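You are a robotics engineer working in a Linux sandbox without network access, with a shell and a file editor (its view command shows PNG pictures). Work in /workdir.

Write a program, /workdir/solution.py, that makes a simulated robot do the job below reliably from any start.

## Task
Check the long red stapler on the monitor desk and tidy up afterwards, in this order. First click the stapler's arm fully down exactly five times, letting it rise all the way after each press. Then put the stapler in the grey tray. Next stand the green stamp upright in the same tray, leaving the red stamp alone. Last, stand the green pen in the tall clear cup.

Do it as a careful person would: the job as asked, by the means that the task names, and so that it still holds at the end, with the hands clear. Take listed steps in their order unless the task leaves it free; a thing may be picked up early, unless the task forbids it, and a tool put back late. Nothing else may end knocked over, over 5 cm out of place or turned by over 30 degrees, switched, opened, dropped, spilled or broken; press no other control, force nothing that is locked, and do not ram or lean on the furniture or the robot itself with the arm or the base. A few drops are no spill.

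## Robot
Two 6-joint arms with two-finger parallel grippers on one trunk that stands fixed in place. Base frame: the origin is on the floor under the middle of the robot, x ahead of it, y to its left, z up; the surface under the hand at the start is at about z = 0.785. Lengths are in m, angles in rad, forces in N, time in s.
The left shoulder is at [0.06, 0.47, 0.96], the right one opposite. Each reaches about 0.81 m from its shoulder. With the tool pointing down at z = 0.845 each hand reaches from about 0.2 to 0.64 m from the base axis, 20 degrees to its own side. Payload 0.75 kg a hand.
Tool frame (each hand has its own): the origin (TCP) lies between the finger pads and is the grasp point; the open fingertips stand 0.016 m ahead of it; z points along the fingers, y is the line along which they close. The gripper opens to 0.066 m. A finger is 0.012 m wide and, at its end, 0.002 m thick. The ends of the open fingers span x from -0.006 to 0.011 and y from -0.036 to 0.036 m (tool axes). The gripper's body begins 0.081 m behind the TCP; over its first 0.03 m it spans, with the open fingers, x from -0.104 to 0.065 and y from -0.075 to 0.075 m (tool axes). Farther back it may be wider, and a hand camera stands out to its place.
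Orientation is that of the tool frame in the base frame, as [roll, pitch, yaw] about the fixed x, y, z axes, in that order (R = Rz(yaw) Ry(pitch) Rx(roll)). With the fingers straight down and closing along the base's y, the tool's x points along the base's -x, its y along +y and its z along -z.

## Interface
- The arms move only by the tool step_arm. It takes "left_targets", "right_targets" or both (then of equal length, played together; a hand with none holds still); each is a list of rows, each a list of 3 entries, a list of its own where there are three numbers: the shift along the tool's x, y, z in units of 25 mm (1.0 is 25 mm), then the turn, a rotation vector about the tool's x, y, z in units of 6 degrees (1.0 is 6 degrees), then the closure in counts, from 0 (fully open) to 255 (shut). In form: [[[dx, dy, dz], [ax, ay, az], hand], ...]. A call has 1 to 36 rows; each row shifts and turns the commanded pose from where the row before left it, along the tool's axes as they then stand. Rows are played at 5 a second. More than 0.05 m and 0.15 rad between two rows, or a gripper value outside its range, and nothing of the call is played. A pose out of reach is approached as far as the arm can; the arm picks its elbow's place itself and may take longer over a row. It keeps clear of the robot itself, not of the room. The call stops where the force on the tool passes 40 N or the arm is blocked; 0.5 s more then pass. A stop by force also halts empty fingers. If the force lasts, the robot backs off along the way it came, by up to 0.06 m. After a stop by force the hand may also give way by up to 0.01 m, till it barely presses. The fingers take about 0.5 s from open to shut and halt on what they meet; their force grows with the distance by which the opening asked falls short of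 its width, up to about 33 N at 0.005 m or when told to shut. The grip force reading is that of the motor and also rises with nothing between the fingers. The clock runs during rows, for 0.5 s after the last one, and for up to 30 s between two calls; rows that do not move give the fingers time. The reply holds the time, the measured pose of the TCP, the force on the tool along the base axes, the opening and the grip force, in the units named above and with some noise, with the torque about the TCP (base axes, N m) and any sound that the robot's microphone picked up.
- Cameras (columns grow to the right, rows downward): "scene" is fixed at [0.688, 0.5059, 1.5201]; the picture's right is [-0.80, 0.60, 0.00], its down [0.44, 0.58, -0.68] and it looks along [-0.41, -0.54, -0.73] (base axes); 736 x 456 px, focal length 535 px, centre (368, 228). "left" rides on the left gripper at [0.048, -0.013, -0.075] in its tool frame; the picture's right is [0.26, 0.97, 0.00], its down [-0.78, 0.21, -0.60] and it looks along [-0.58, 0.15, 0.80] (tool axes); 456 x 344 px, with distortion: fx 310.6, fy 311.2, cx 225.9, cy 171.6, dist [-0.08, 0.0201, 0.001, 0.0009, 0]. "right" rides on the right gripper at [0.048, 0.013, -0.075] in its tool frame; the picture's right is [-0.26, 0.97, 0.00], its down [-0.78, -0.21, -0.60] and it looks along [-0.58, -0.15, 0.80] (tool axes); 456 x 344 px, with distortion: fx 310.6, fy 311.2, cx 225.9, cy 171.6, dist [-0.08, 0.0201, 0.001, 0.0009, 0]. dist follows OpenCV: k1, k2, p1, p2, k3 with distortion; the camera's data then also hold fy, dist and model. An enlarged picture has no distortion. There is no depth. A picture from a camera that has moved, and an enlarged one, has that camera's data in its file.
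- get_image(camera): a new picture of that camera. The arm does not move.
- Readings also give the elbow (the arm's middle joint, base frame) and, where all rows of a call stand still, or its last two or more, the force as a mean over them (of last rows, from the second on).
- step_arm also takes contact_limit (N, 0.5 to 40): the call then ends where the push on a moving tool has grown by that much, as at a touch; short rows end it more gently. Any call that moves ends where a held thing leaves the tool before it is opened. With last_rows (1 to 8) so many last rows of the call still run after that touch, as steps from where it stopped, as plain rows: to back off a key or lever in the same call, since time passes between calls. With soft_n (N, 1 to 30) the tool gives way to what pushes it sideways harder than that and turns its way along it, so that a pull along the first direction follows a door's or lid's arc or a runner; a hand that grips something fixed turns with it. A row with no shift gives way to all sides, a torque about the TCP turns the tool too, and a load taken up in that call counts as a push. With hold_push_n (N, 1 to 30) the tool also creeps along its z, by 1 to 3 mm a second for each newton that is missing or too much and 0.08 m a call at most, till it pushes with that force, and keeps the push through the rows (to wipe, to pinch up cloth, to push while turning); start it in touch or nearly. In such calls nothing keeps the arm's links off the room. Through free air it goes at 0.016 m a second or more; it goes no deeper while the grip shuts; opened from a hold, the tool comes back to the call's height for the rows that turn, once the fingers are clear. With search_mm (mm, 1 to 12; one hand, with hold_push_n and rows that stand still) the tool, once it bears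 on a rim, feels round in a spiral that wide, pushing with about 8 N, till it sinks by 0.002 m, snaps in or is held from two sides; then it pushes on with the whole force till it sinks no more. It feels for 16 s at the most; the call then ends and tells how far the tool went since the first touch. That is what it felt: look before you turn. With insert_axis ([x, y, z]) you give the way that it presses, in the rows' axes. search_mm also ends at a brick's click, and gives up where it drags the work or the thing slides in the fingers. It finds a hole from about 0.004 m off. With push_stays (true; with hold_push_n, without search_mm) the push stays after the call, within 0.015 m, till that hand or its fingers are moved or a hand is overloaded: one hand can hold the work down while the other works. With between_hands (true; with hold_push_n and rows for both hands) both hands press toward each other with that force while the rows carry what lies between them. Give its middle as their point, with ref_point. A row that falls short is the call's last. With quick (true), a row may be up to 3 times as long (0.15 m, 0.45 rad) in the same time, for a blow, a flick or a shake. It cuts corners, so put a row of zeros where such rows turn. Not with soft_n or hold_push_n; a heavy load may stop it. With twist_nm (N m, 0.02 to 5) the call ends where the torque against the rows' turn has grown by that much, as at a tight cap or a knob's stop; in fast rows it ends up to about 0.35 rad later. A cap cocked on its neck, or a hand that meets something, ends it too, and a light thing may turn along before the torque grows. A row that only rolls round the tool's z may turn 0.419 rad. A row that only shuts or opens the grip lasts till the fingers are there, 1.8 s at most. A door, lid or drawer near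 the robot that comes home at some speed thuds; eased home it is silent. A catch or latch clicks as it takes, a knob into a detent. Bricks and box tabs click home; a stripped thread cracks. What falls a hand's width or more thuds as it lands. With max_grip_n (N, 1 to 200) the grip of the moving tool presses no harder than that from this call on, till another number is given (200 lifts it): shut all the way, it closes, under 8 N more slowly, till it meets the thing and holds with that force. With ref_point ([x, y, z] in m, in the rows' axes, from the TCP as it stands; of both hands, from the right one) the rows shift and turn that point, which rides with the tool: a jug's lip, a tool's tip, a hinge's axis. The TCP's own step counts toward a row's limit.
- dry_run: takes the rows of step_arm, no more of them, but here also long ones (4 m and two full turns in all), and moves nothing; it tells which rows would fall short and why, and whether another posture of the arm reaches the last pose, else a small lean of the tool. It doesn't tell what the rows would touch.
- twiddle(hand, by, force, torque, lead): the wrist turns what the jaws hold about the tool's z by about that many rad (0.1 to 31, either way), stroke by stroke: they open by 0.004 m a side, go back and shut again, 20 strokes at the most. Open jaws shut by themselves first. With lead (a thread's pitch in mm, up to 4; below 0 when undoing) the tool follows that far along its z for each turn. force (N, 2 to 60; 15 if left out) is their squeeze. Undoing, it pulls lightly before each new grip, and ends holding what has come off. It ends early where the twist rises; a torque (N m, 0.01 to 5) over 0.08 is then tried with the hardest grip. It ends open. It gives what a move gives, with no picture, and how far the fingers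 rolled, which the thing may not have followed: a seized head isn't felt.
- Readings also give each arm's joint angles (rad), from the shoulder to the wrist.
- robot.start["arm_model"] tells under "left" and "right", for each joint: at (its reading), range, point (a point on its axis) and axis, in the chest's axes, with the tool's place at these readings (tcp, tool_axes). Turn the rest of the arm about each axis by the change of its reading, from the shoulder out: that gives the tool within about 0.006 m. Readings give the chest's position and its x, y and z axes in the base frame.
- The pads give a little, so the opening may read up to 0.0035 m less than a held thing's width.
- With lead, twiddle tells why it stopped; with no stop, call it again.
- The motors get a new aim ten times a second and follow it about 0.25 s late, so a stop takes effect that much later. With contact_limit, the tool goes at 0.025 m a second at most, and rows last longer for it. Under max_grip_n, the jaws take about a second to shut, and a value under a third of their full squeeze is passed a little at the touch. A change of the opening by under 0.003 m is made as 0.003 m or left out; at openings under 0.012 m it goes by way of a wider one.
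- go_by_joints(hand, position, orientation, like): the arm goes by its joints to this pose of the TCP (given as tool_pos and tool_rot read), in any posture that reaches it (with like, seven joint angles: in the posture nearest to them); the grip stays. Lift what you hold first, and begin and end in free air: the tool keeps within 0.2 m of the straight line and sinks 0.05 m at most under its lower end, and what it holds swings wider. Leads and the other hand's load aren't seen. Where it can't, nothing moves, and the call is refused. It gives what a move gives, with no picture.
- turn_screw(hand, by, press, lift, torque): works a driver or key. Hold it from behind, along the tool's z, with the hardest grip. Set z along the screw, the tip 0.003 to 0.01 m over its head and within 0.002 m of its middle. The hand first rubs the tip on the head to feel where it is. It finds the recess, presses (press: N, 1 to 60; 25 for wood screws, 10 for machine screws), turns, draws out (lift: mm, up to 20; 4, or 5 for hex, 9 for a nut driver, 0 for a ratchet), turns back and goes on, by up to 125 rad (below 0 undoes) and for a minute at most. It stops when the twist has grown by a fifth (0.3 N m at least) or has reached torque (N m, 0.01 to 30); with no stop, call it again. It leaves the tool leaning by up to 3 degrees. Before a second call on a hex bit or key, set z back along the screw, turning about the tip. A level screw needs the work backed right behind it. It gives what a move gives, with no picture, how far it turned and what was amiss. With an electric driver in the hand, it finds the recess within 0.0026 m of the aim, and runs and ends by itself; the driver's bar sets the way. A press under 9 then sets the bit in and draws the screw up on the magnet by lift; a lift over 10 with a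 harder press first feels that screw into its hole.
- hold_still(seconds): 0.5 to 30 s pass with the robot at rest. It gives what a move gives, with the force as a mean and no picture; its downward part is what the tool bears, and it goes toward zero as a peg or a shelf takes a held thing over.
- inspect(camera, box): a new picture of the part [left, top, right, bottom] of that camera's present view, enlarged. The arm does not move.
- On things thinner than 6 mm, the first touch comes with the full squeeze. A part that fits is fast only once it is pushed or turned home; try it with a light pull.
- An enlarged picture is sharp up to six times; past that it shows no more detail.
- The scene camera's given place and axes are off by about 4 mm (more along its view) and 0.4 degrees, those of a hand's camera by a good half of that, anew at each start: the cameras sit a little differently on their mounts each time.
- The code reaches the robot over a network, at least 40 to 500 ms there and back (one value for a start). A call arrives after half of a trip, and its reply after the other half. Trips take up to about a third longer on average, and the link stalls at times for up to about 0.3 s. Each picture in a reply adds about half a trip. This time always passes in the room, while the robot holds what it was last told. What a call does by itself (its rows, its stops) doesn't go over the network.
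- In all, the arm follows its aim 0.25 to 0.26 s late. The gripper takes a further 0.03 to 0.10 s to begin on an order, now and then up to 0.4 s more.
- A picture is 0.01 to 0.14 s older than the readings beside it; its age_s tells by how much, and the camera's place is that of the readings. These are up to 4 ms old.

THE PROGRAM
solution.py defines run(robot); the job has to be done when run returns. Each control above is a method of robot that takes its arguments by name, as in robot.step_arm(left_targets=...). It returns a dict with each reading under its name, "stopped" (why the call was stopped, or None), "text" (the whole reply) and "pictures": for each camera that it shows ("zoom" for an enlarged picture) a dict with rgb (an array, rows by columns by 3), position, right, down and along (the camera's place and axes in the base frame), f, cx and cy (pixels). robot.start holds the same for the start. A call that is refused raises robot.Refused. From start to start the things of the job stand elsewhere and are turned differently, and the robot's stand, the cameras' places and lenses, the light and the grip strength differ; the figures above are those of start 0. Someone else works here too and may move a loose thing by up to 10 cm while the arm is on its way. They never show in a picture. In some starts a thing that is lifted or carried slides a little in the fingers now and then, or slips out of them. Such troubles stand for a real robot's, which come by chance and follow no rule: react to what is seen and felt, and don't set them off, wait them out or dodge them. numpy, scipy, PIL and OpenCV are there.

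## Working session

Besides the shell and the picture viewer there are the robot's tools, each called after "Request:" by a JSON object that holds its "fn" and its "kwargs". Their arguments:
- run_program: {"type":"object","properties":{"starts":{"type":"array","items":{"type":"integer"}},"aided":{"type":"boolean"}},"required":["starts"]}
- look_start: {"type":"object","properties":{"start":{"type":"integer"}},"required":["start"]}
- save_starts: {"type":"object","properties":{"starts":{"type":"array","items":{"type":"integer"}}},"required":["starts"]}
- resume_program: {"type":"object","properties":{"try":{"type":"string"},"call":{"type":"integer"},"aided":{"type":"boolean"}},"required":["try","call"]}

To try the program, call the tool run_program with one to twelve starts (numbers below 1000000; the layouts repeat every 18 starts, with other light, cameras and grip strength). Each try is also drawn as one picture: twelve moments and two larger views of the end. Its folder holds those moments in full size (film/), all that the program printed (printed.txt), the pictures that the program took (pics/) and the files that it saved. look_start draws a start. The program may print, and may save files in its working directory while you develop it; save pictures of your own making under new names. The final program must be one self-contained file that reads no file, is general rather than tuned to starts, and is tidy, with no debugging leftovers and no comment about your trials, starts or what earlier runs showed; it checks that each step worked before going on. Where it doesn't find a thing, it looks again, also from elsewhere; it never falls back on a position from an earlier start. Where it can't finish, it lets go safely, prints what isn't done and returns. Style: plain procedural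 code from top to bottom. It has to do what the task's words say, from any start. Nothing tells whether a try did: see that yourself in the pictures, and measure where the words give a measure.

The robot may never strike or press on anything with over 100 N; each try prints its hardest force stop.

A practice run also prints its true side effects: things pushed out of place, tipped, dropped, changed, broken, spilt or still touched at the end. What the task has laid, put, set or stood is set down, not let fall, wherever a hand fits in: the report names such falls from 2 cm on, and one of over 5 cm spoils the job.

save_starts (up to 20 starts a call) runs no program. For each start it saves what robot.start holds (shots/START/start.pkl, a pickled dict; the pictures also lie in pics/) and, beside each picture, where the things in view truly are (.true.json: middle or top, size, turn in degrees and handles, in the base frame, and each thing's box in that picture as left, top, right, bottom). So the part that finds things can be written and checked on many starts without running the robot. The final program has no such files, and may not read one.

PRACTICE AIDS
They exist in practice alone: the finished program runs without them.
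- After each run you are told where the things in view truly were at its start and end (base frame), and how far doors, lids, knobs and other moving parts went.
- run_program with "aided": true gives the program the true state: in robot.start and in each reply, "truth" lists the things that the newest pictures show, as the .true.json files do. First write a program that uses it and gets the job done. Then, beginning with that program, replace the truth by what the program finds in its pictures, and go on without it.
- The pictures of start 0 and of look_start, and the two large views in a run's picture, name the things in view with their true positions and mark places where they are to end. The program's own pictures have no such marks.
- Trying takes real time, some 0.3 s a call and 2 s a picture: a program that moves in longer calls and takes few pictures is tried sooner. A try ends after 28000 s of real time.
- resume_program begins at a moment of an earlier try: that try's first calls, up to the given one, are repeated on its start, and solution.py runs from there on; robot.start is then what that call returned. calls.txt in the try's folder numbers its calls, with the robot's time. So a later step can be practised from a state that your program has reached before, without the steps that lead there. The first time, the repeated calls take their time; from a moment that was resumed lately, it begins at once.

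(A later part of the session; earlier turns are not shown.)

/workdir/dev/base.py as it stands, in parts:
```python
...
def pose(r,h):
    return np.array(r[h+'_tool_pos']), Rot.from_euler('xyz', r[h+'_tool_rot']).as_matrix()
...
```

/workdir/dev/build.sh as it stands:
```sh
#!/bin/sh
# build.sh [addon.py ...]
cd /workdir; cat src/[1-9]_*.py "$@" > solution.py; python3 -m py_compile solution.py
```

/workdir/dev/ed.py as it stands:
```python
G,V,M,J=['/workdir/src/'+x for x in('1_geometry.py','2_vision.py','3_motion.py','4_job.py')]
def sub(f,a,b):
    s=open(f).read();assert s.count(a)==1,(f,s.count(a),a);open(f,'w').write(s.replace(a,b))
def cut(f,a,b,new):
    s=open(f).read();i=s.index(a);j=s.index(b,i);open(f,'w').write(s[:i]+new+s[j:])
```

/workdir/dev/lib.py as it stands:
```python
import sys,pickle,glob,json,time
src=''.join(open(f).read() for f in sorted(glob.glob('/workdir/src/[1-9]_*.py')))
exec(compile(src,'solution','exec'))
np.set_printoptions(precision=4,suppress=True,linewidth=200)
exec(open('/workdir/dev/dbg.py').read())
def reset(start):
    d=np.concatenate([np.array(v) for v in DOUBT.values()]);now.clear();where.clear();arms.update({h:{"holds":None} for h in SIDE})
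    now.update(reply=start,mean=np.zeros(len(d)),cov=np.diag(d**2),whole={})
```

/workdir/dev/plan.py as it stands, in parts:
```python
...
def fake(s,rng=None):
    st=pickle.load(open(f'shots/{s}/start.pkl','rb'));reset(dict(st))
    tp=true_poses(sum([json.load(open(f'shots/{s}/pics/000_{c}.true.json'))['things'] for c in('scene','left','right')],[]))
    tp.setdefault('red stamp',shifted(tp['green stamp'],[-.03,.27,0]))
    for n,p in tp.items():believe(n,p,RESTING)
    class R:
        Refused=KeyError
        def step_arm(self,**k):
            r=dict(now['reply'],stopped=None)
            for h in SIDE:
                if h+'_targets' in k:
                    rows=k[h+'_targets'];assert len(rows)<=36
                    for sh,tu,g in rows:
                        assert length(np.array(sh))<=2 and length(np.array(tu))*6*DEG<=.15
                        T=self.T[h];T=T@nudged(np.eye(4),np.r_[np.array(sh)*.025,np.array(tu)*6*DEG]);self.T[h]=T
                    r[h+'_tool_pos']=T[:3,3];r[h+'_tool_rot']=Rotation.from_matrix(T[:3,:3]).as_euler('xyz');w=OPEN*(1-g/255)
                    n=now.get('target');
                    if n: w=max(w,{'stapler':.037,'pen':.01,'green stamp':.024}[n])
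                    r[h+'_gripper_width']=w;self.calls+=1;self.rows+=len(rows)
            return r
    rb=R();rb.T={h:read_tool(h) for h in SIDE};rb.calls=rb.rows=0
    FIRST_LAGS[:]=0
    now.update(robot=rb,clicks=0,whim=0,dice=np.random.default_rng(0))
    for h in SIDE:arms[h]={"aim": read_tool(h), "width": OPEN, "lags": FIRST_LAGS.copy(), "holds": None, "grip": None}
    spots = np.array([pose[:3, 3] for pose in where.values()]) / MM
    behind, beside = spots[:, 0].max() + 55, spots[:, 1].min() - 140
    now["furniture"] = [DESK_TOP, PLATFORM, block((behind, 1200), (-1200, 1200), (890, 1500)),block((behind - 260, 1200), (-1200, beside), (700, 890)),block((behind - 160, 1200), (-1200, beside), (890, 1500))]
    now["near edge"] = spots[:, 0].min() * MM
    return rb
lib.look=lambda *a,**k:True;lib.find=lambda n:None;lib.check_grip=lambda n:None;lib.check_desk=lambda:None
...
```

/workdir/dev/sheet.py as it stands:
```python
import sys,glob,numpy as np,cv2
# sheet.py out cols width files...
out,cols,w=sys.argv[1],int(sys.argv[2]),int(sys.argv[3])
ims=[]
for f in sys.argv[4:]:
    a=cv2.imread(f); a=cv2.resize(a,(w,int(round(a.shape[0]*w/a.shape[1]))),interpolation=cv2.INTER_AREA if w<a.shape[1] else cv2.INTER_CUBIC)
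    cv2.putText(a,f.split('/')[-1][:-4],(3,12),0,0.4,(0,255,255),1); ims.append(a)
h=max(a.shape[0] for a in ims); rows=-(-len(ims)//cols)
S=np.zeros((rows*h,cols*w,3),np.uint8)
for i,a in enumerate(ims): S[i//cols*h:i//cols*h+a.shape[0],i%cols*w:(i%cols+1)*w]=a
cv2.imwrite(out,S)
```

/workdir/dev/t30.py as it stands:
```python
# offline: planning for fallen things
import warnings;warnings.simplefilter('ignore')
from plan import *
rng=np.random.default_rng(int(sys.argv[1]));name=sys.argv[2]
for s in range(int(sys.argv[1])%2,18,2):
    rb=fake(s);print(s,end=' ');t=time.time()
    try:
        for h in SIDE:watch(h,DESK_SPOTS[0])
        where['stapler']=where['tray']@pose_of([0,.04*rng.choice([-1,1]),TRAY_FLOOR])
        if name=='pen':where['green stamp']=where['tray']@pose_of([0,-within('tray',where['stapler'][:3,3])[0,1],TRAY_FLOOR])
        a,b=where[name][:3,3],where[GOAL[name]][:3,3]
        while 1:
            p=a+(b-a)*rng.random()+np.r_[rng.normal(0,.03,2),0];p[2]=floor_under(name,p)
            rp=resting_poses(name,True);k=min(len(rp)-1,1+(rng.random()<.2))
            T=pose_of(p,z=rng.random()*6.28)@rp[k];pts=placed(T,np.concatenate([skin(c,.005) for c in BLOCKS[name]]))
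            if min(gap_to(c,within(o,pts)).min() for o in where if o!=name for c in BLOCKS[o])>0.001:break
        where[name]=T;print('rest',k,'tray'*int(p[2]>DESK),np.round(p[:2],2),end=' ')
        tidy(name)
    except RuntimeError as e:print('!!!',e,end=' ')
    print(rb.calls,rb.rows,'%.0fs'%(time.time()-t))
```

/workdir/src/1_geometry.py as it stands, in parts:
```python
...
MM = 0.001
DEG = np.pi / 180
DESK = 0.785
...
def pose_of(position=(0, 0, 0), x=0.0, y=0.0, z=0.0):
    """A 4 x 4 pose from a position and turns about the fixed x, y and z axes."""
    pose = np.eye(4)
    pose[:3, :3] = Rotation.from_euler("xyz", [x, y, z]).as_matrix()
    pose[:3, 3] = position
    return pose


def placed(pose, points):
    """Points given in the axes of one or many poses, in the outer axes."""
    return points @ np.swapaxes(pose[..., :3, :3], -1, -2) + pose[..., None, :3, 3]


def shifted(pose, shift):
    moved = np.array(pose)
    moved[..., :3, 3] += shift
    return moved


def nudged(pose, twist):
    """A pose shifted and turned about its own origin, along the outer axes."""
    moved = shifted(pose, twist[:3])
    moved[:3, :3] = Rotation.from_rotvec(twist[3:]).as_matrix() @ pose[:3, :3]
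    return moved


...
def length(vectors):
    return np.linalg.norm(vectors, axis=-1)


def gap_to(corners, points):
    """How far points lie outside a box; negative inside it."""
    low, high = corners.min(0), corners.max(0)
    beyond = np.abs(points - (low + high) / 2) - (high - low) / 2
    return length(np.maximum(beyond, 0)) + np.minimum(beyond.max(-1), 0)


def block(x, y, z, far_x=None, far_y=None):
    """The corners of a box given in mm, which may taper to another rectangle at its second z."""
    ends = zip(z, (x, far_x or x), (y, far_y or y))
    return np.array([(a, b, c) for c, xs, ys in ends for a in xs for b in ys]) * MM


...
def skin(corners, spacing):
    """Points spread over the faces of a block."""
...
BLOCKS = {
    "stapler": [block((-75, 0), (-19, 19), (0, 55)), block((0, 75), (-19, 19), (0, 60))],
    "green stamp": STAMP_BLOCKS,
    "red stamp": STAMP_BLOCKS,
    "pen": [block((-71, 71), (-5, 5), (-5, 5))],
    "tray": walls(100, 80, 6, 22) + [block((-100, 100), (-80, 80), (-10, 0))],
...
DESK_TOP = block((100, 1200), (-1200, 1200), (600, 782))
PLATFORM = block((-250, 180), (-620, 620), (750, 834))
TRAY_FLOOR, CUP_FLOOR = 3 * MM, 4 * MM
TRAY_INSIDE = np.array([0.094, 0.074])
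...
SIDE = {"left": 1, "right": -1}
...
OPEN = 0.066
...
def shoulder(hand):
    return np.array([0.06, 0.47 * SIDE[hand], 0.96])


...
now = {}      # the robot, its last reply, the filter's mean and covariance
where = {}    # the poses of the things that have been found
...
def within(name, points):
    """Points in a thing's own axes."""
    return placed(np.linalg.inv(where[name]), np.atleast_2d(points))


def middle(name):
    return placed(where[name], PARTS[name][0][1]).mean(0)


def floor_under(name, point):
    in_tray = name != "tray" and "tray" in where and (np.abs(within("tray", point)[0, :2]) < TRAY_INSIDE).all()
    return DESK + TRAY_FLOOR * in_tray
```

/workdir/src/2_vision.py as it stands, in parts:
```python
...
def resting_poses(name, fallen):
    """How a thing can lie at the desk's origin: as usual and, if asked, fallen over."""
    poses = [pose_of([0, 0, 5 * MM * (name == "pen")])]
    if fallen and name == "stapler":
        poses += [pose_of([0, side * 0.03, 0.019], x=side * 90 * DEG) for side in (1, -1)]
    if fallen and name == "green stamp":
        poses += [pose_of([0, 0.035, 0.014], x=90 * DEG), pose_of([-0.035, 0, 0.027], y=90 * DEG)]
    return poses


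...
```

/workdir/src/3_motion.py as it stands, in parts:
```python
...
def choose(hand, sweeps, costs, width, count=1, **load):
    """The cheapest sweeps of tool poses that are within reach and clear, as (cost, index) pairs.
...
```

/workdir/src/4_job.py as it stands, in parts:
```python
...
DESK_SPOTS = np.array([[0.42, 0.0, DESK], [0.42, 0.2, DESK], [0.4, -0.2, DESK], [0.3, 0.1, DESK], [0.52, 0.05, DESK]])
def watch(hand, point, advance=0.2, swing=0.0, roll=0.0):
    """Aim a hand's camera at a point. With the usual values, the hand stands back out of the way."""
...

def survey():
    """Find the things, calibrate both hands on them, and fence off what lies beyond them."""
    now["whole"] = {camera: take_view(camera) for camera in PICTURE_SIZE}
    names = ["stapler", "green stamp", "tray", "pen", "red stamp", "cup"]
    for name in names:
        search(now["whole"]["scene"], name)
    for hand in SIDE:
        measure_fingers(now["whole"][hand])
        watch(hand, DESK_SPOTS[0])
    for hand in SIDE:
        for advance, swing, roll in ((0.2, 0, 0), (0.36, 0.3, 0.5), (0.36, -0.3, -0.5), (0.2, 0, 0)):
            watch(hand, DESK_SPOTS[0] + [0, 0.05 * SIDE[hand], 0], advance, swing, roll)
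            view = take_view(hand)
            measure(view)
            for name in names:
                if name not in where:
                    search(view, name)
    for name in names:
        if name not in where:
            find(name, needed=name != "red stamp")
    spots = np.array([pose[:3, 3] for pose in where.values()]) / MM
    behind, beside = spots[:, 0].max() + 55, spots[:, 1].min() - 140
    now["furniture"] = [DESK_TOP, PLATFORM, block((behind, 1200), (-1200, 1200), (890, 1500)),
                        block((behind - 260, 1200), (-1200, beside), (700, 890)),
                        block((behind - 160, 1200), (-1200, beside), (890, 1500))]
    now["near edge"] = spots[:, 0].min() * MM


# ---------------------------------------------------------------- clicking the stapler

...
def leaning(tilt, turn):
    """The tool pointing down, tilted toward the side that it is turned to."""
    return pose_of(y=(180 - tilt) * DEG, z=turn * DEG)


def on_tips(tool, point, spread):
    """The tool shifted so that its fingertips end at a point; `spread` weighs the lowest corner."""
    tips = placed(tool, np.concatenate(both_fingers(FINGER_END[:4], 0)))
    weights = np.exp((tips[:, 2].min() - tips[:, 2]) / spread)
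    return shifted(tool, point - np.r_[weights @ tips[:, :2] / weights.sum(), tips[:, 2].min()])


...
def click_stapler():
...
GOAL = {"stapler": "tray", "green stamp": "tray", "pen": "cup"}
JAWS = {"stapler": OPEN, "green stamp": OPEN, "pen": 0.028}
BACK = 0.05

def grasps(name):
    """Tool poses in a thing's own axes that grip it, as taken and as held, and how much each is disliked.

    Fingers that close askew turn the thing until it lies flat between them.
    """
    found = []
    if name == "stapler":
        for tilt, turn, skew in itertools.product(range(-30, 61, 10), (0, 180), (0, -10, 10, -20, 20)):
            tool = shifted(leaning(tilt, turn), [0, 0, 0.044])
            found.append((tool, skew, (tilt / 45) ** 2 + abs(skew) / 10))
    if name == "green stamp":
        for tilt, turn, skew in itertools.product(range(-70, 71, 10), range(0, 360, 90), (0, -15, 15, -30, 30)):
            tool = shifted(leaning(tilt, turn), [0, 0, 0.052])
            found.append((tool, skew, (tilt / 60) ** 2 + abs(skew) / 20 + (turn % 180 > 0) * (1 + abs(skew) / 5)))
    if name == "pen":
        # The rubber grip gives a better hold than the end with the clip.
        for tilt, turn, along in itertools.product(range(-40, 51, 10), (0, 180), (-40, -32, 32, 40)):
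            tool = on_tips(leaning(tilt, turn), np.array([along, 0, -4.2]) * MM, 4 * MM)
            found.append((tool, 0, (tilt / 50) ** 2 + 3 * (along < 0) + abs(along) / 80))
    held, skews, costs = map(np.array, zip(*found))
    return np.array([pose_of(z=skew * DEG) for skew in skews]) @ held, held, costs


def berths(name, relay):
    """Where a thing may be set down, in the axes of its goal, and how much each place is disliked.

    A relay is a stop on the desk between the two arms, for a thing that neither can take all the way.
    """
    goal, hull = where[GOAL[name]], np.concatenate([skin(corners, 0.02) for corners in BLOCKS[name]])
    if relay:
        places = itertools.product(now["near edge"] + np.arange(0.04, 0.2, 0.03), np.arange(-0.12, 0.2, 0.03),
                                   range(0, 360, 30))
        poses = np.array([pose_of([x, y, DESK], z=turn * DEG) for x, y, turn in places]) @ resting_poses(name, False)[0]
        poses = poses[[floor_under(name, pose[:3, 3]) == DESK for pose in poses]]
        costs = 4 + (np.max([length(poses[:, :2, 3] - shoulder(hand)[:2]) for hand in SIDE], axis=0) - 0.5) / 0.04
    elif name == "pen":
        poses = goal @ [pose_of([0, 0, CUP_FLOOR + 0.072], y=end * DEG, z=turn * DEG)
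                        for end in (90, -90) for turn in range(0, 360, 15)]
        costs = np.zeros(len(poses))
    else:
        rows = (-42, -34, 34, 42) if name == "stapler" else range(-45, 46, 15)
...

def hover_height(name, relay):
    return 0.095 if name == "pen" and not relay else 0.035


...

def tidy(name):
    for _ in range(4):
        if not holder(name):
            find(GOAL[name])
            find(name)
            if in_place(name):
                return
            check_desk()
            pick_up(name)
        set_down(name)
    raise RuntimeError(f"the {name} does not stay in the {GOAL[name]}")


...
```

```bash
cd /workdir && python3 - <<'E'
import sys;sys.path.append('dev')
from ed import *
cut(J,'def grasps(name)','def hover_height','''def grasps(name):
    """Tool poses in a thing's own axes that grip it, as taken and as held, and how much each is disliked.

    Fingers that close askew turn the thing on the desk until it lies flat between them.
    """
    found = []
    if name == "stapler":
        for tilt, turn, skew in itertools.product(range(-30, 61, 10), (0, 180), (0, -10, 10, -20, 20)):
            tool = shifted(leaning(tilt, turn), [0, 0, 0.044])
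            found.append((tool, skew, (tilt / 45) ** 2 + abs(skew) / 10))
    if name == "green stamp":
        steepest, back = (70, 0) if upright(name) else (130, 7 * MM)
        for tilt, turn, skew in itertools.product(range(-steepest, steepest + 1, 10), range(0, 360, 90),
                                                  (0, -15, 15, -30, 30)):
            tool = shifted(leaning(tilt, turn), [0, 0, 0.052]) @ pose_of([0, 0, -back])
            found.append((tool, skew, (tilt / 60) ** 2 + abs(skew) / 20 + (turn % 180 > 0) * (1 + abs(skew) / 5)))
    if name == "pen":
        # The rubber grip gives a better hold than the end with the clip.
        for tilt, turn, along in itertools.product(range(-40, 51, 10), (0, 180), (-40, -32, 32, 40)):
            tool = on_tips(leaning(tilt, turn), np.array([along, 0, -4.2]) * MM, 4 * MM)
            found.append((tool, 0, (tilt / 50) ** 2 + 3 * (along < 0) + abs(along) / 80))
    held, _, costs = map(np.array, zip(*found))
    vertical = np.r_[0, 0, 0, where[name][2, :3]]
    return np.array([nudged(tool, skew * DEG * vertical) for tool, skew, _ in found]), held, costs


def relay_berths(name):
    """Stops on the desk between the arms, for a thing that no single grasp takes all the way.

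    A fallen stamp may be laid down again, with its handle toward the arm that is to stand it up.
    """
    places = itertools.product(now["near edge"] + np.arange(0.04, 0.2, 0.03), np.arange(-0.12, 0.2, 0.03),
                               range(0, 360, 30), resting_poses(name, not upright(name)))
    poses = np.array([pose_of([x, y, DESK], z=turn * DEG) @ rest for x, y, turn, rest in places])
    poses = poses[[floor_under(name, pose[:3, 3]) == DESK for pose in poses]]
    ways = [shoulder(hand)[:2] - poses[:, :2, 3] for hand in SIDE]
    facing = np.max([(way * poses[:, :2, 2]).sum(1) / length(way) for way in ways], axis=0)
    return poses, 4 + (length(ways).max(0) - 0.5) / 0.04 + (poses[:, 2, 2] < 0.5) * (14 - 10 * facing)


def berths(name, relay):
    """Where a thing may be set down, in the axes of its goal, and how much each place is disliked."""
    goal, hull = where[GOAL[name]], np.concatenate([skin(corners, 0.02) for corners in BLOCKS[name]])
    if relay:
        poses, costs = relay_berths(name)
    elif name == "pen":
        poses = goal @ [pose_of([0, 0, CUP_FLOOR + 0.072], y=end * DEG, z=turn * DEG)
                        for end in (90, -90) for turn in range(0, 360, 15)]
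        costs = np.zeros(len(poses))
    else:
        rows = (-42, -34, 34, 42) if name == "stapler" else range(-45, 46, 15)
        places = itertools.product(range(-60, 61, 20), rows, range(0, 360, 10 if name == "stapler" else 30))
        poses = np.array([pose_of([x * MM, y * MM, TRAY_FLOOR], z=turn * DEG) for x, y, turn in places])
        poses = goal @ poses[(np.abs(placed(poses, hull)[..., :2]) < TRAY_INSIDE - 12 * MM).all((1, 2))]
        costs = 20 * np.maximum(now["near edge"] + 0.08 - poses[:, 0, 3], 0)
    for other in set(where) - {name, None if relay else GOAL[name]}:
        points = within(other, placed(poses, hull))
        free = np.min([gap_to(corners, points).min(1) for corners in BLOCKS[other]], axis=0) > 0.022
        poses, costs = poses[free], costs[free]
    return np.linalg.inv(goal) @ poses, costs


''')
sub(G,'''def floor_under(''','''def upright(name):
    """Whether a thing's own z axis points roughly up."""
    return where[name][2, 2] > 0.7


def floor_under(''')
sub(J,'''def tidy(name):
    for _ in range(4):''','''def tidy(name):
    for _ in range(5):''')
E
dev/build.sh dev/dbg.py dev/log.py; (python3 dev/t30.py 0 "green stamp" > /tmp/p1.txt 2>&1 &  python3 dev/t30.py 1 "green stamp" > /tmp/p2.txt 2>&1; wait); cat /tmp/p1.txt /tmp/p2.txt
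```

```text
0 rest 1  [ 0.51 -0.01] stamp r tilt -40 turn 90   q3 1.5 | 23 242 4s
2 rest 1  [ 0.49 -0.03] !!! no hand can take the green stamp 2 32 1s
4 rest 2  [ 0.47 -0.11] stamp r tilt 80 turn -0  RELAY q3 1.2 | stamp r tilt -34 turn 180   q3 1.1 | 42 393 10s
6 rest 1  [ 0.55 -0.04] !!! no hand can take the green stamp 2 32 1s
8 rest 1  [ 0.51 -0.1 ] stamp l tilt -50 turn 90   q3 0.8 | 26 271 4s
10 rest 1  [ 0.58 -0.02] stamp r tilt -50 turn 90   q3 1.2 | 23 211 3s
12 rest 1  [ 0.5  -0.07] stamp r tilt 70 turn -90  RELAY q3 0.9 | stamp r tilt 70 turn -90  RELAY q3 1.2 | stamp r tilt 70 turn -90  RELAY q3 1.2 | stamp r tilt 70 turn -90  RELAY q3 1.2 | stamp r tilt 70 turn -90  RELAY q3 1.2 | !!! the green stamp does not stay in the tray 91 671 16s
14 rest 2  [ 0.59 -0.02] stamp r tilt -40 turn 180   q3 1.2 | 25 255 7s
16 rest 1  [ 0.52 -0.09] stamp r tilt -65 turn 90  RELAY q3 0.8 | stamp r tilt 60 turn -90   q3 1.5 | 44 413 8s
1 rest 1  [ 0.52 -0.02] stamp r tilt -40 turn 90   q3 1.2 | 23 236 4s
3 rest 1  [ 0.52 -0.04] stamp r tilt 60 turn -90   q3 0.9 | 25 281 6s
5 rest 2  [ 0.46 -0.06] stamp r tilt 65 turn -0   q3 1.4 | 27 313 12s
7 rest 1  [ 0.49 -0.07] !!! no hand can take the green stamp 2 31 1s
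9 rest 1  [ 0.54 -0.1 ] stamp r tilt 60 turn -90  RELAY q3 1.5 | stamp r tilt -20 turn 180   q3 1.4 | 44 427 11s
11 rest 1  [ 0.47 -0.05] stamp r tilt 60 turn -90   q3 1.3 | 23 226 4s
13 rest 1  [ 0.41 -0.12] !!! no hand can take the green stamp 2 30 1s
15 rest 1  [ 0.5  -0.15] stamp r tilt -90 turn 90  RELAY q3 1.0 | stamp r tilt 70 turn -90  RELAY q3 1.8 | stamp r tilt 20 turn 180   q3 1.3 | 64 627 17s
17 rest 1  [ 0.55 -0.04] !!! no hand can take the green stamp 2 31 1s
```

```bash
cd /workdir && for f in runs/00[78]_start*/log.txt runs/011_start*/log.txt; do awk -v f=$f '/search .* True \[/ && $1>55 {print f, $0}' $f; done | cut -c1-120; cat > dev/t31.py <<'E'
# offline: things moved by the other person
import warnings;warnings.simplefilter('ignore')
from plan import *
import io,contextlib
seed=int(sys.argv[1]);rng=np.random.default_rng(seed)
for name in sys.argv[2:]:
  ok=0
  for s in range(seed%2,18,2):
   for rep in range(3):
    rb=fake(s);buf=io.StringIO();edge=where['green stamp'][0,3]-.31
    try:
      with contextlib.redirect_stdout(buf):
        for h in SIDE:watch(h,DESK_SPOTS[0])
        if name!='stapler':where['stapler']=where['tray']@pose_of([0,.04*rng.choice([-1,1]),TRAY_FLOOR])
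        if name in('pen','cup'):where['green stamp']=where['tray']@pose_of([0,-within('tray',where['stapler'][:3,3])[0,1],TRAY_FLOOR])
        while 1:
            a=rng.random()*6.28;T=nudged(where[name],np.r_[np.array([np.cos(a),np.sin(a),0])*rng.uniform(.05,.1),0,0,rng.normal(0,.3)]);pts=placed(T,np.concatenate([skin(c,.005) for c in BLOCKS[name]]))
            if min(gap_to(c,within(o,pts)).min() for o in where if o!=name for c in BLOCKS[o])>0.015 and pts[:,0].min()>edge and min(length(T[:2,3]-shoulder(h)[:2]) for h in SIDE)<.73:break
        where[name]=T;print(s,name,np.round(T[:2,3],2),'r%.2f'%min(length(T[:2,3]-shoulder(h)[:2]) for h in SIDE),'yaw %.0f'%(np.arctan2(T[1,0],T[0,0])/DEG),'gap %.0f'%(1e3*min(gap_to(c,within(o,pts)).min() for o in where if o!=name for c in BLOCKS[o])),end=' ')
        if name=='stapler':click_stapler()
        tidy('pen' if name=='cup' else name);ok+=1
    except RuntimeError as e:print(buf.getvalue(),'!!!',e)
  print(name,ok,'of 27',flush=True)
E
(python3 dev/t31.py 0 stapler "green stamp" pen cup > /tmp/p1.txt 2>&1 &  python3 dev/t31.py 1 stapler "green stamp" pen cup > /tmp/p2.txt 2>&1; wait); cat /tmp/p1.txt /tmp/p2.txt
```

```text
runs/007_start0/log.txt  284.1 c159  search right tray False True [ 311.9 -139.6  788. ]
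runs/007_start0/log.txt  482.0 c275  search left cup False True [335.4 -25.4 785. ]
runs/007_start0/log.txt  482.0 c282  search scene pen False True [455.9 179.2 790. ]
runs/007_start1/log.txt  363.1 c264  search right cup False True [423.6 264.5 785.1]
runs/007_start2/log.txt  386.1 c258  search scene pen False True [386.3 106.8 790. ]
runs/007_start4/log.txt  271.6 c179  search scene green stamp False True [ 371.5 -172.2  788. ]
runs/007_start5/log.txt  257.0 c181  search scene pen False True [279.5 221.1 790. ]
runs/008_start10/log.txt  362.5 c193  search scene pen False True [494.6  72.4 790. ]
runs/008_start15/log.txt  287.9 c192  search scene pen False True [427.  169.4 790. ]
runs/008_start16/log.txt   79.2 c54  search scene stapler False True [557.1 -24.7 785. ]
runs/011_start16/log.txt   83.0 c55  search scene stapler False True [519.1 -27.3 785. ]
runs/011_start25/log.txt  308.8 c206  search scene pen False True [337.4 129.4 790. ]
runs/011_start26/log.txt  333.0 c218  search scene pen False True [369.5 154.2 790. ]
stapler 27 of 27
0 green stamp [0.6  0.06] r0.68 yaw -63 gap 161 stamp l tilt 60 turn 75  RELAY q3 0.7 |  !!! the left arm has no clear way
4 green stamp [0.6  0.05] r0.68 yaw -77 gap 83  !!! no hand can take the green stamp
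12 green stamp [0.62 0.03] r0.71 yaw -76 gap 177 stamp l tilt 60 turn 75  RELAY q3 0.8 |  !!! the left arm has no clear way
12 green stamp [0.63 0.02] r0.73 yaw -70 gap 197 stamp l tilt 70 turn 60  RELAY q3 0.9 |  !!! the left arm has no clear way
green stamp 23 of 27
pen 27 of 27
cup 27 of 27
1 stapler [0.56 0.16] r0.59 yaw 82 gap 25 press l tilt 40 q3 1.5 |  !!! no hand can take the stapler
9 stapler [0.4 0. ] r0.57 yaw 167 gap 31 press l tilt 10 q3 1.2 |  !!! no hand can take the stapler
13 stapler [0.58 0.11] r0.64 yaw 22 gap 61  !!! no hand can press the stapler
13 stapler [0.57 0.15] r0.61 yaw 12 gap 59  !!! no hand can press the stapler
stapler 23 of 27
7 green stamp [ 0.59 -0.03] r0.69 yaw -111 gap 115 stamp l tilt 60 turn 90   q3 0.8 |  !!! the left arm has no clear way
9 green stamp [ 0.63 -0.03] r0.72 yaw -103 gap 203 stamp r tilt 70 turn 120  RELAY q3 1.0 |  !!! the right arm has no clear way
11 green stamp [ 0.6  -0.05] r0.68 yaw -87 gap 168  !!! no hand can take the green stamp
13 green stamp [0.6  0.05] r0.68 yaw -84 gap 152 stamp l tilt 60 turn 90   q3 0.9 |  !!! the left arm has no clear way
13 green stamp [ 0.6  -0.06] r0.68 yaw -110 gap 145 stamp r tilt -50 turn -75   q3 0.9 |  !!! the right arm has no clear way
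17 green stamp [0.62 0.02] r0.71 yaw -93 gap 165 stamp l tilt 60 turn 90   q3 0.8 |  !!! the left arm has no clear way
green stamp 21 of 27
pen 27 of 27
cup 27 of 27
```

```bash
cd /workdir && ls runs/011_start29/pics | head -12; python3 dev/sheet.py /tmp/a.png 2 736 shots/11/pics/000_scene.png runs/011_start29/film/$(ls runs/011_start29/film | tail -1); ls runs/011_start29/film
```

```text
000_left.json
000_left.png
000_right.json
000_right.png
000_scene.json
000_scene.png
001_zoom.json
001_zoom.png
002_zoom.json
002_zoom.png
003_zoom.json
003_zoom.png
00_0s.png
01_17s.png
02_46s.png
03_71s.png
04_91s.png
05_113s.png
06_137s.png
07_166s.png
08_196s.png
09_249s.png
10_297s.png
11_343s.png
```

View /workdir/runs/011_start29/film.png

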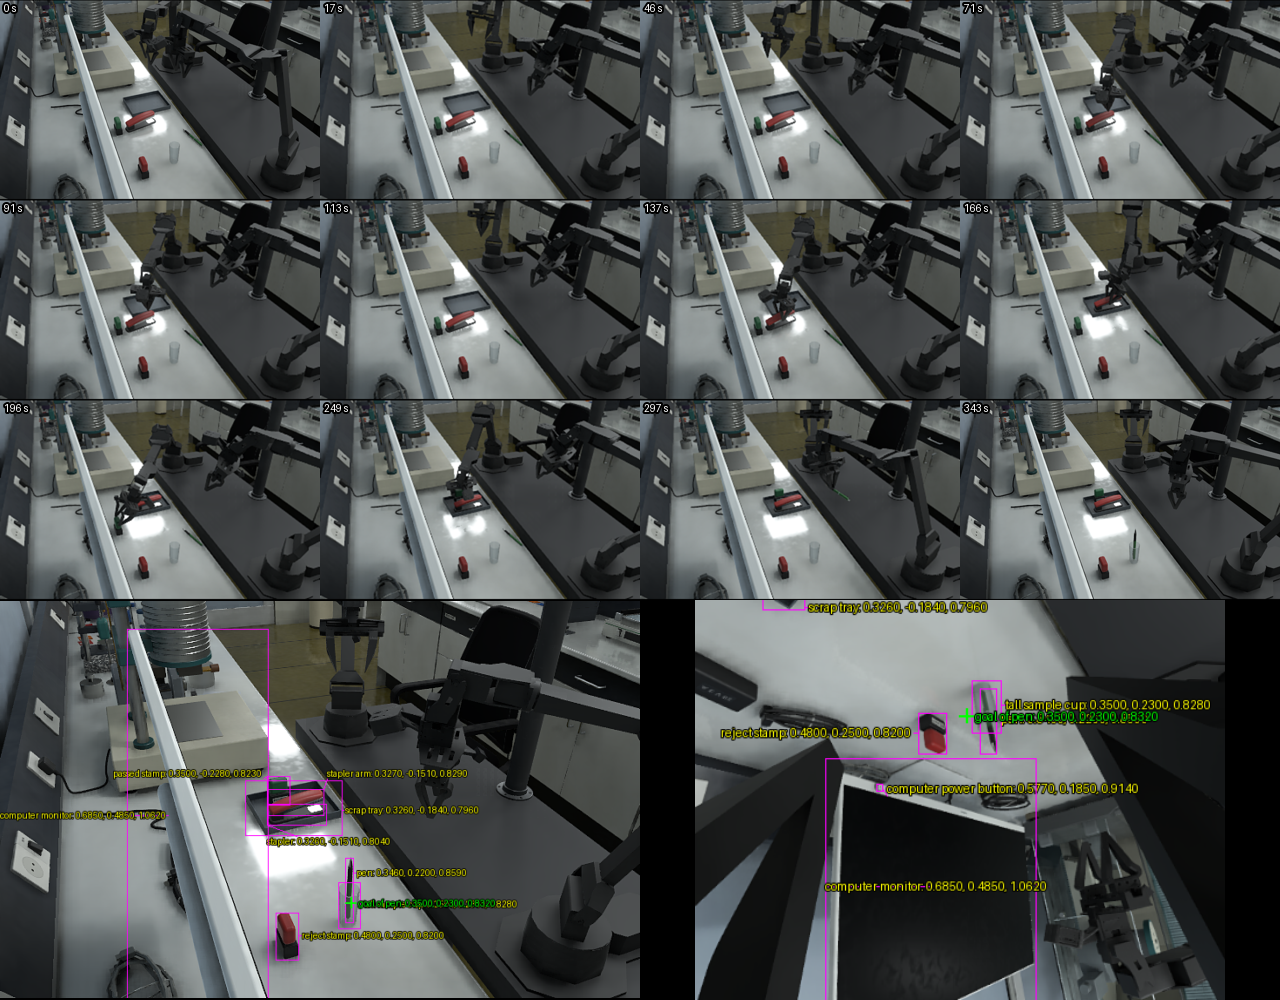

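```bash
cd /workdir && python3 - <<'E'
import sys;sys.path.append('dev')
from ed import *
cut(J,'''    spots = np.array([pose[:3, 3] for pose in where.values()]) / MM''','''# ---------------------------------------------------------------- clicking''','''    fence_off()


''')
sub(J,'''def survey():
    """Find the things, calibrate both hands on them, and fence off what lies beyond them."""''','''def fence_off():
    """Keep the arms off the monitor behind the things and the machine to the right of them."""
    spots = np.array([pose[:3, 3] for pose in where.values()]) / MM
    behind, beside = spots[:, 0].max() + 55, spots[:, 1].min() - 140
    monitor = where["green stamp"][1, 3] / MM + 80
    now["furniture"] = [DESK_TOP, PLATFORM,
                        block((behind, 1200), (monitor, 1200), (890, 1500)),
                        block((behind + 100, 1200), (-1200, 1200), (700, 1500)),
                        block((behind - 260, 1200), (-1200, beside), (700, 890)),
                        block((behind - 160, 1200), (-1200, beside), (890, 1500))]
    now["near edge"] = spots[:, 0].min() * MM


def survey():
    """Find the things and calibrate both hands on them."""''')
sub(J,'JAWS = {"stapler": OPEN,','JAWS = {"stapler": 0.056,')
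cut('/workdir/dev/plan.py','    spots = np.array','    return rb','    fence_off()\n')
E
dev/build.sh dev/dbg.py dev/log.py; sed -i 's/        tidy(name)$/        lib.set_down=lambda n,f=set_down:(f(n),print("->",np.round(where[n][:2,3],2),np.round(where[n][:3,2],1),end=" "))\n        tidy(name)/' dev/t30.py; (python3 dev/t30.py 0 "green stamp" > /tmp/p1.txt 2>&1 &  python3 dev/t31.py 1 stapler "green stamp" > /tmp/p2.txt 2>&1; wait); cat /tmp/p1.txt /tmp/p2.txt
```

```text
0 rest 1  [ 0.51 -0.01] stamp r tilt -40 turn 90   q3 1.5 | -> [ 0.35 -0.13] [0. 0. 1.] 23 242 3s
2 rest 1  [ 0.49 -0.03] !!! no hand can take the green stamp 2 32 1s
4 rest 2  [ 0.47 -0.11] stamp r tilt 80 turn -0  RELAY q3 1.2 | -> [ 0.43 -0.09] [-0.5  0.9  0. ] stamp r tilt -34 turn 180   q3 1.1 | -> [ 0.37 -0.17] [ 0. -0.  1.] 42 393 10s
6 rest 1  [ 0.55 -0.04] stamp r tilt -50 turn 90  RELAY q3 0.9 | -> [ 0.37 -0.  ] [-0.5  0.9 -0. ] stamp l tilt -80 turn 90  RELAY q3 1.5 | -> [ 0.37 -0.  ] [-0.5  0.9 -0. ] stamp l tilt -80 turn 90  RELAY q3 1.5 | -> [ 0.37 -0.  ] [-0.5  0.9 -0. ] stamp l tilt -80 turn 90  RELAY q3 1.5 | -> [ 0.37 -0.  ] [-0.5  0.9 -0. ] stamp l tilt -80 turn 90  RELAY q3 1.5 | -> [ 0.37 -0.  ] [-0.5  0.9 -0. ] !!! the green stamp does not stay in the tray 93 657 54s
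8 rest 1  [ 0.51 -0.1 ] stamp l tilt -50 turn 90   q3 0.8 | -> [ 0.4  -0.16] [-0. -0.  1.] 26 271 4s
10 rest 1  [ 0.58 -0.02] stamp r tilt -50 turn 90   q3 1.2 | -> [ 0.35 -0.15] [0. 0. 1.] 23 211 3s
12 rest 1  [ 0.5  -0.07] stamp r tilt 70 turn -90  RELAY q3 0.9 | -> [ 0.36 -0.03] [-0.5  0.9  0. ] stamp r tilt 70 turn -90  RELAY q3 1.2 | -> [ 0.36 -0.03] [-0.5  0.9  0. ] stamp r tilt 70 turn -90  RELAY q3 1.2 | -> [ 0.36 -0.03] [-0.5  0.9  0. ] stamp r tilt 70 turn -90  RELAY q3 1.2 | -> [ 0.36 -0.03] [-0.5  0.9  0. ] stamp r tilt 70 turn -90  RELAY q3 1.2 | -> [ 0.36 -0.03] [-0.5  0.9 -0. ] !!! the green stamp does not stay in the tray 91 671 17s
14 rest 2  [ 0.59 -0.02] stamp r tilt -40 turn 180   q3 1.2 | -> [ 0.42 -0.24] [0. 0. 1.] 25 255 7s
16 rest 1  [ 0.52 -0.09] stamp r tilt -65 turn 90  RELAY q3 0.8 | -> [0.46 0.03] [-0.5 -0.9 -0. ] stamp r tilt 60 turn -90   q3 1.5 | -> [ 0.42 -0.17] [0. 0. 1.] 44 413 8s
1 stapler [0.56 0.16] r0.59 yaw 82 gap 25 press l tilt 40 q3 1.5 |  !!! no hand can take the stapler
9 stapler [0.4 0. ] r0.57 yaw 167 gap 31 press l tilt 10 q3 1.2 |  !!! no hand can take the stapler
13 stapler [0.58 0.11] r0.64 yaw 22 gap 61  !!! no hand can press the stapler
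13 stapler [0.57 0.15] r0.61 yaw 12 gap 59  !!! no hand can press the stapler
15 stapler [0.53 0.06] r0.62 yaw -102 gap 32 press l tilt 30 q3 1.1 |  !!! no hand can take the stapler
stapler 22 of 27
5 green stamp [0.58 0.05] r0.67 yaw -99 gap 165 stamp r tilt 60 turn 165   q3 0.8 |  !!! the right arm has no clear way
13 green stamp [0.6  0.05] r0.68 yaw -84 gap 152 stamp l tilt 60 turn 90   q3 0.9 |  !!! the left arm has no clear way
green stamp 25 of 27
```

```bash
cd /workdir && python3 - <<'E'
import sys;sys.path.append('dev')
from ed import *
sub(J,'''        for tilt, turn, skew in itertools.product(range(-30, 61, 10), (0, 180), (0, -10, 10, -20, 20)):
            tool = shifted(leaning(tilt, turn), [0, 0, 0.044])
            found.append((tool, skew, (tilt / 45) ** 2 + abs(skew) / 10))
''','''        for tilt, turn, skew, along in itertools.product(range(-30, 61, 10), (0, 180), (0, -10, 10, -20, 20),
                                                         (0, -0.025, 0.025)):
            tool = shifted(leaning(tilt, turn), [along, 0, 0.044 + along / 10])
            found.append((tool, skew, (tilt / 45) ** 2 + abs(skew) / 10 + 8 * bool(along)))
''')
sub(J,'''    ways = [shoulder(hand)[:2] - poses[:, :2, 3] for hand in SIDE]
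    facing = np.max([(way * poses[:, :2, 2]).sum(1) / length(way) for way in ways], axis=0)
''','''    hands = sorted(SIDE, key=lambda hand: length(shoulder(hand) - middle(GOAL[name])))
    ways = [shoulder(hand)[:2] - poses[:, :2, 3] for hand in hands]
    facing = (ways[0] * poses[:, :2, 2]).sum(1) / length(ways[0])
''')
sub(J,"with its handle toward the arm that is to stand it up.","with its handle toward the arm nearest to the tray.")
E
dev/build.sh dev/dbg.py dev/log.py; (python3 dev/t30.py 0 "green stamp" > /tmp/p1.txt 2>&1 &  python3 dev/t30.py 3 "green stamp" > /tmp/p2.txt 2>&1; wait); cat /tmp/p1.txt /tmp/p2.txt | cut -c1-330
```

```text
0 rest 1  [ 0.51 -0.01] stamp r tilt -40 turn 90   q3 1.5 | -> [ 0.35 -0.13] [0. 0. 1.] 23 242 4s
2 rest 1  [ 0.49 -0.03] !!! no hand can take the green stamp 2 32 1s
4 rest 2  [ 0.47 -0.11] stamp r tilt -75 turn 180  RELAY q3 0.9 | -> [0.43 0.  ] [-0.5 -0.9  0. ] stamp r tilt -48 turn 180   q3 1.8 | -> [ 0.37 -0.17] [-0. -0.  1.] 45 446 10s
6 rest 1  [ 0.55 -0.04] stamp r tilt -60 turn 90  RELAY q3 0.7 | -> [ 0.33 -0.03] [ 0.5 -0.9 -0. ] stamp r tilt 70 turn -90   q3 1.5 | -> [ 0.38 -0.19] [-0. -0.  1.] 47 469 7s
8 rest 1  [ 0.51 -0.1 ] stamp l tilt -50 turn 90   q3 0.8 | -> [ 0.4  -0.16] [-0. -0.  1.] 26 271 5s
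10 rest 1  [ 0.58 -0.02] stamp r tilt -50 turn 90   q3 1.2 | -> [ 0.35 -0.15] [0. 0. 1.] 23 211 3s
12 rest 1  [ 0.5  -0.07] stamp r tilt -80 turn 90  RELAY q3 0.7 | -> [0.39 0.  ] [-0.5 -0.9  0. ] stamp r tilt -80 turn 90  RELAY q3 1.5 | -> [0.36 0.  ] [-0.5 -0.9 -0. ] stamp r tilt -80 turn 90  RELAY q3 1.5 | -> [0.36 0.  ] [-0.5 -0.9  0. ] stamp r tilt -80 turn 90  RELAY q3 1.5 | -> [0.36 0.  ] [-0.5 -0.9 -0. ] stamp r tilt 
14 rest 2  [ 0.59 -0.02] stamp r tilt -40 turn 180   q3 1.2 | -> [ 0.42 -0.24] [0. 0. 1.] 25 255 7s
16 rest 1  [ 0.52 -0.09] stamp r tilt -65 turn 90  RELAY q3 0.8 | -> [0.46 0.03] [-0.5 -0.9 -0. ] stamp r tilt 60 turn -90   q3 1.5 | -> [ 0.42 -0.17] [0. 0. 1.] 44 413 8s
1 rest 2  [ 0.52 -0.04] stamp r tilt -38 turn 180   q3 1.0 | -> [ 0.36 -0.24] [-0.  0.  1.] 24 245 8s
3 rest 1  [ 0.47 -0.04] stamp r tilt -80 turn 90  RELAY q3 1.0 | -> [0.33 0.  ] [-0.5 -0.9  0. ] stamp r tilt -80 turn 90  RELAY q3 1.6 | -> [0.33 0.  ] [-0.5 -0.9  0. ] stamp r tilt -80 turn 90  RELAY q3 1.6 | -> [0.33 0.  ] [-0.5 -0.9 -0. ] stamp r tilt -80 turn 90  RELAY q3 1.6 | -> [0.33 0.  ] [-0.5 -0.9  0. ] stamp r tilt -
5 rest 1  [ 0.44 -0.08] stamp l tilt 50 turn -90   q3 0.9 | -> [ 0.32 -0.14] [ 0. -0.  1.] 24 234 4s
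7 rest 1  [0.57 0.01] stamp l tilt 50 turn -90  RELAY q3 0.9 | -> [0.42 0.03] [-0.5 -0.9  0. ] stamp r tilt -70 turn 90  RELAY q3 1.4 | -> [0.42 0.03] [-0.5 -0.9 -0. ] stamp r tilt -70 turn 90  RELAY q3 1.4 | -> [0.42 0.03] [-0.5 -0.9 -0. ] stamp r tilt -70 turn 90  RELAY q3 1.4 | -> [0.42 0.03] [-0.5 -0.9  0. ] stamp r tilt -70
9 rest 1  [ 0.51 -0.1 ] stamp r tilt -80 turn 90  RELAY q3 0.9 | -> [ 0.38 -0.03] [-0.5 -0.9  0. ] stamp r tilt -80 turn 90  RELAY q3 1.6 | -> [0.38 0.  ] [-0.5 -0.9 -0. ] stamp r tilt 60 turn -90  RELAY q3 1.8 | -> [0.36 0.  ] [ 0. -0.  1.] stamp r tilt -20 turn 180   q3 1.4 | -> [ 0.36 -0.29] [-0. -0.  1.] 83 745 28s
11 rest 1  [ 0.48 -0.09] stamp r tilt -80 turn 90  RELAY q3 0.8 | -> [0.28 0.  ] [-0.5 -0.9  0. ] stamp r tilt -90 turn 90  RELAY q3 1.6 | -> [0.31 0.  ] [-0.5 -0.9 -0. ] stamp r tilt -90 turn 90  RELAY q3 1.5 | -> [0.31 0.  ] [-0.5 -0.9 -0. ] stamp r tilt -90 turn 90  RELAY q3 1.5 | -> [0.31 0.  ] [-0.5 -0.9 -0. ] stamp r tilt 
13 rest 2  [ 0.53 -0.09] stamp r tilt -50 turn 180   q3 1.5 | -> [ 0.33 -0.22] [0. 0. 1.] 23 208 6s
15 rest 1  [ 0.49 -0.1 ] stamp r tilt -80 turn 90  RELAY q3 1.3 | -> [0.39 0.  ] [-0.5 -0.9  0. ] stamp r tilt -80 turn 90  RELAY q3 1.5 | -> [0.39 0.  ] [-0.5 -0.9 -0. ] stamp r tilt -80 turn 90  RELAY q3 1.5 | -> [0.39 0.  ] [-0.5 -0.9 -0. ] stamp r tilt -80 turn 90  RELAY q3 1.5 | -> [0.39 0.  ] [-0.5 -0.9 -0. ] stamp r tilt 
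17 rest 2  [ 0.55 -0.04] stamp r tilt -50 turn 180   q3 1.2 | -> [ 0.38 -0.19] [-0. -0.  1.] 23 224 4s
```

```bash
cd /workdir && python3 - <<'E'
import sys;sys.path.append('dev')
from ed import *
cut(J,'def relay_berths','def berths','''def relay_berths(name):
    """Stops on the desk between the arms, for a thing that no single grasp takes all the way.

    A fallen stamp may also be laid down again, where the arm next to the tray can take it aslant.
    """
    places = itertools.product(now["near edge"] + np.arange(0.04, 0.2, 0.03), np.arange(-0.12, 0.2, 0.03),
                               range(0, 360, 30))
    spots = np.array([pose_of([x, y, DESK], z=turn * DEG) for x, y, turn in places
                      if floor_under(name, [x, y, DESK]) == DESK])
    costs = 4 + (np.max([length(spots[:, :2, 3] - shoulder(hand)[:2]) for hand in SIDE], axis=0) - 0.5) / 0.04
    usual, *fallen = resting_poses(name, name == "green stamp" and not upright(name))
    found = list(zip(spots @ usual, costs))
    for rest in fallen:
        hand = min(SIDE, key=lambda hand: length(shoulder(hand) - middle("tray")))
        aslant = spots @ shifted(leaning(45, 0), [-0.02, 0, 0.022])
        found += [(spots[index] @ rest, cost + 6)
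                  for cost, index in choose(hand, aslant[:, None], costs, OPEN, count=40, skip=name)]
    return map(np.array, zip(*found))


''')
sub(V,"[pose_of([0, 0.035, 0.014], x=90 * DEG), pose_of([-0.035, 0, 0.027], y=90 * DEG)]","[pose_of([0.035, 0, 0.014], x=90 * DEG, z=-90 * DEG), pose_of([0.035, 0, 0.027], y=-90 * DEG)]")
E
dev/build.sh dev/dbg.py dev/log.py; (python3 dev/t30.py 0 "green stamp" > /tmp/p1.txt 2>&1 &  python3 dev/t30.py 3 "green stamp" > /tmp/p2.txt 2>&1; wait); cat /tmp/p1.txt /tmp/p2.txt | cut -c1-290
```

```text
0 rest 1  [ 0.51 -0.01] stamp l tilt -50 turn 90   q3 1.3 | -> [ 0.33 -0.07] [-0.  0.  1.] 26 260 5s
2 rest 1  [ 0.49 -0.03] stamp r tilt -50 turn 90   q3 1.5 | -> [ 0.45 -0.19] [-0.  0.  1.] 23 209 5s
4 rest 2  [ 0.47 -0.11] stamp r tilt -80 turn -0  RELAY q3 1.4 | -> [ 0.44 -0.03] [-1.  0.  0.] stamp r tilt -40 turn -0   q3 1.5 | -> [ 0.37 -0.17] [0. 0. 1.] 42 382 18s
6 rest 1  [ 0.55 -0.04] stamp r tilt 50 turn -90  RELAY q3 0.8 | -> [ 0.38 -0.05] [-0.9  0.5  0. ] stamp r tilt -50 turn 90   q3 1.1 | -> [ 0.38 -0.19] [0. 0. 1.] 45 482 9s
8 rest 1  [ 0.51 -0.1 ] stamp r tilt 80 turn -90  RELAY q3 1.0 | -> [0.28 0.02] [ 0.9 -0.5 -0. ] stamp r tilt -40 turn 90   q3 1.0 | -> [ 0.4 -0.2] [0. 0. 1.] 43 405 9s
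10 rest 1  [ 0.58 -0.02] stamp l tilt -50 turn 90   q3 0.9 | -> [ 0.35 -0.13] [-0.  0.  1.] 24 246 4s
12 rest 1  [ 0.5  -0.07] stamp r tilt 60 turn -90   q3 1.3 | -> [ 0.33 -0.22] [-0.  0.  1.] 25 246 9s
14 rest 2  [ 0.59 -0.02] stamp r tilt -50 turn -0  RELAY q3 0.8 | !!! the right arm has no clear way 25 270 7s
16 rest 1  [ 0.52 -0.09] stamp r tilt -70 turn 90  RELAY q3 1.4 | -> [ 0.48 -0.  ] [-1. -0.  0.] stamp r tilt -40 turn 90   q3 1.3 | -> [ 0.43 -0.18] [-0.  0.  1.] 41 379 15s
1 rest 2  [ 0.52 -0.04] stamp l tilt 50 turn 180  RELAY q3 0.7 | -> [0.38 0.08] [-0.9 -0.5  0. ] stamp r tilt -40 turn -0   q3 1.6 | -> [ 0.36 -0.24] [ 0. -0.  1.] 47 484 16s
3 rest 1  [ 0.47 -0.04] stamp r tilt 70 turn -90   q3 1.2 | -> [ 0.34 -0.22] [ 0. -0.  1.] 26 294 14s
5 rest 1  [ 0.44 -0.08] stamp r tilt -90 turn 90  RELAY q3 1.0 | -> [ 0.38 -0.  ] [-1. -0.  0.] stamp r tilt -50 turn 90   q3 1.5 | -> [ 0.32 -0.14] [ 0. -0.  1.] 43 422 18s
7 rest 1  [0.57 0.01] stamp r tilt -50 turn 90   q3 1.0 | -> [ 0.38 -0.23] [-0. -0.  1.] 23 229 7s
9 rest 1  [ 0.51 -0.1 ] stamp r tilt -80 turn 90  RELAY q3 0.8 | -> [ 0.4  -0.06] [-1. -0.  0.] stamp r tilt -50 turn 90   q3 1.7 | -> [ 0.35 -0.25] [-0.  0.  1.] 45 407 14s
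11 rest 1  [ 0.48 -0.09] stamp r tilt 80 turn -90  RELAY q3 1.2 | -> [0.38 0.  ] [-1.  0.  0.] stamp l tilt -50 turn 90  RELAY q3 1.5 | -> [ 0.26 -0.  ] [ 0. -0.  1.] stamp r tilt -10 turn -0   q3 1.3 | -> [ 0.37 -0.21] [-0. -0.  1.] 63 545 32s
13 rest 2  [ 0.53 -0.09] stamp r tilt 70 turn 180  RELAY q3 1.0 | -> [ 0.37 -0.05] [-0.9  0.5  0. ] stamp r tilt -50 turn -0   q3 1.2 | -> [ 0.33 -0.22] [-0.  0.  1.] 41 385 12s
15 rest 1  [ 0.49 -0.1 ] stamp r tilt -40 turn 90   q3 1.1 | -> [ 0.37 -0.27] [ 0. -0.  1.] 24 228 9s
17 rest 2  [ 0.55 -0.04] stamp r tilt 60 turn 180  RELAY q3 0.8 | -> [ 0.39 -0.05] [-0.9  0.5 -0. ] stamp r tilt -50 turn -0   q3 1.1 | -> [ 0.38 -0.19] [-0. -0.  1.] 46 462 9s
```

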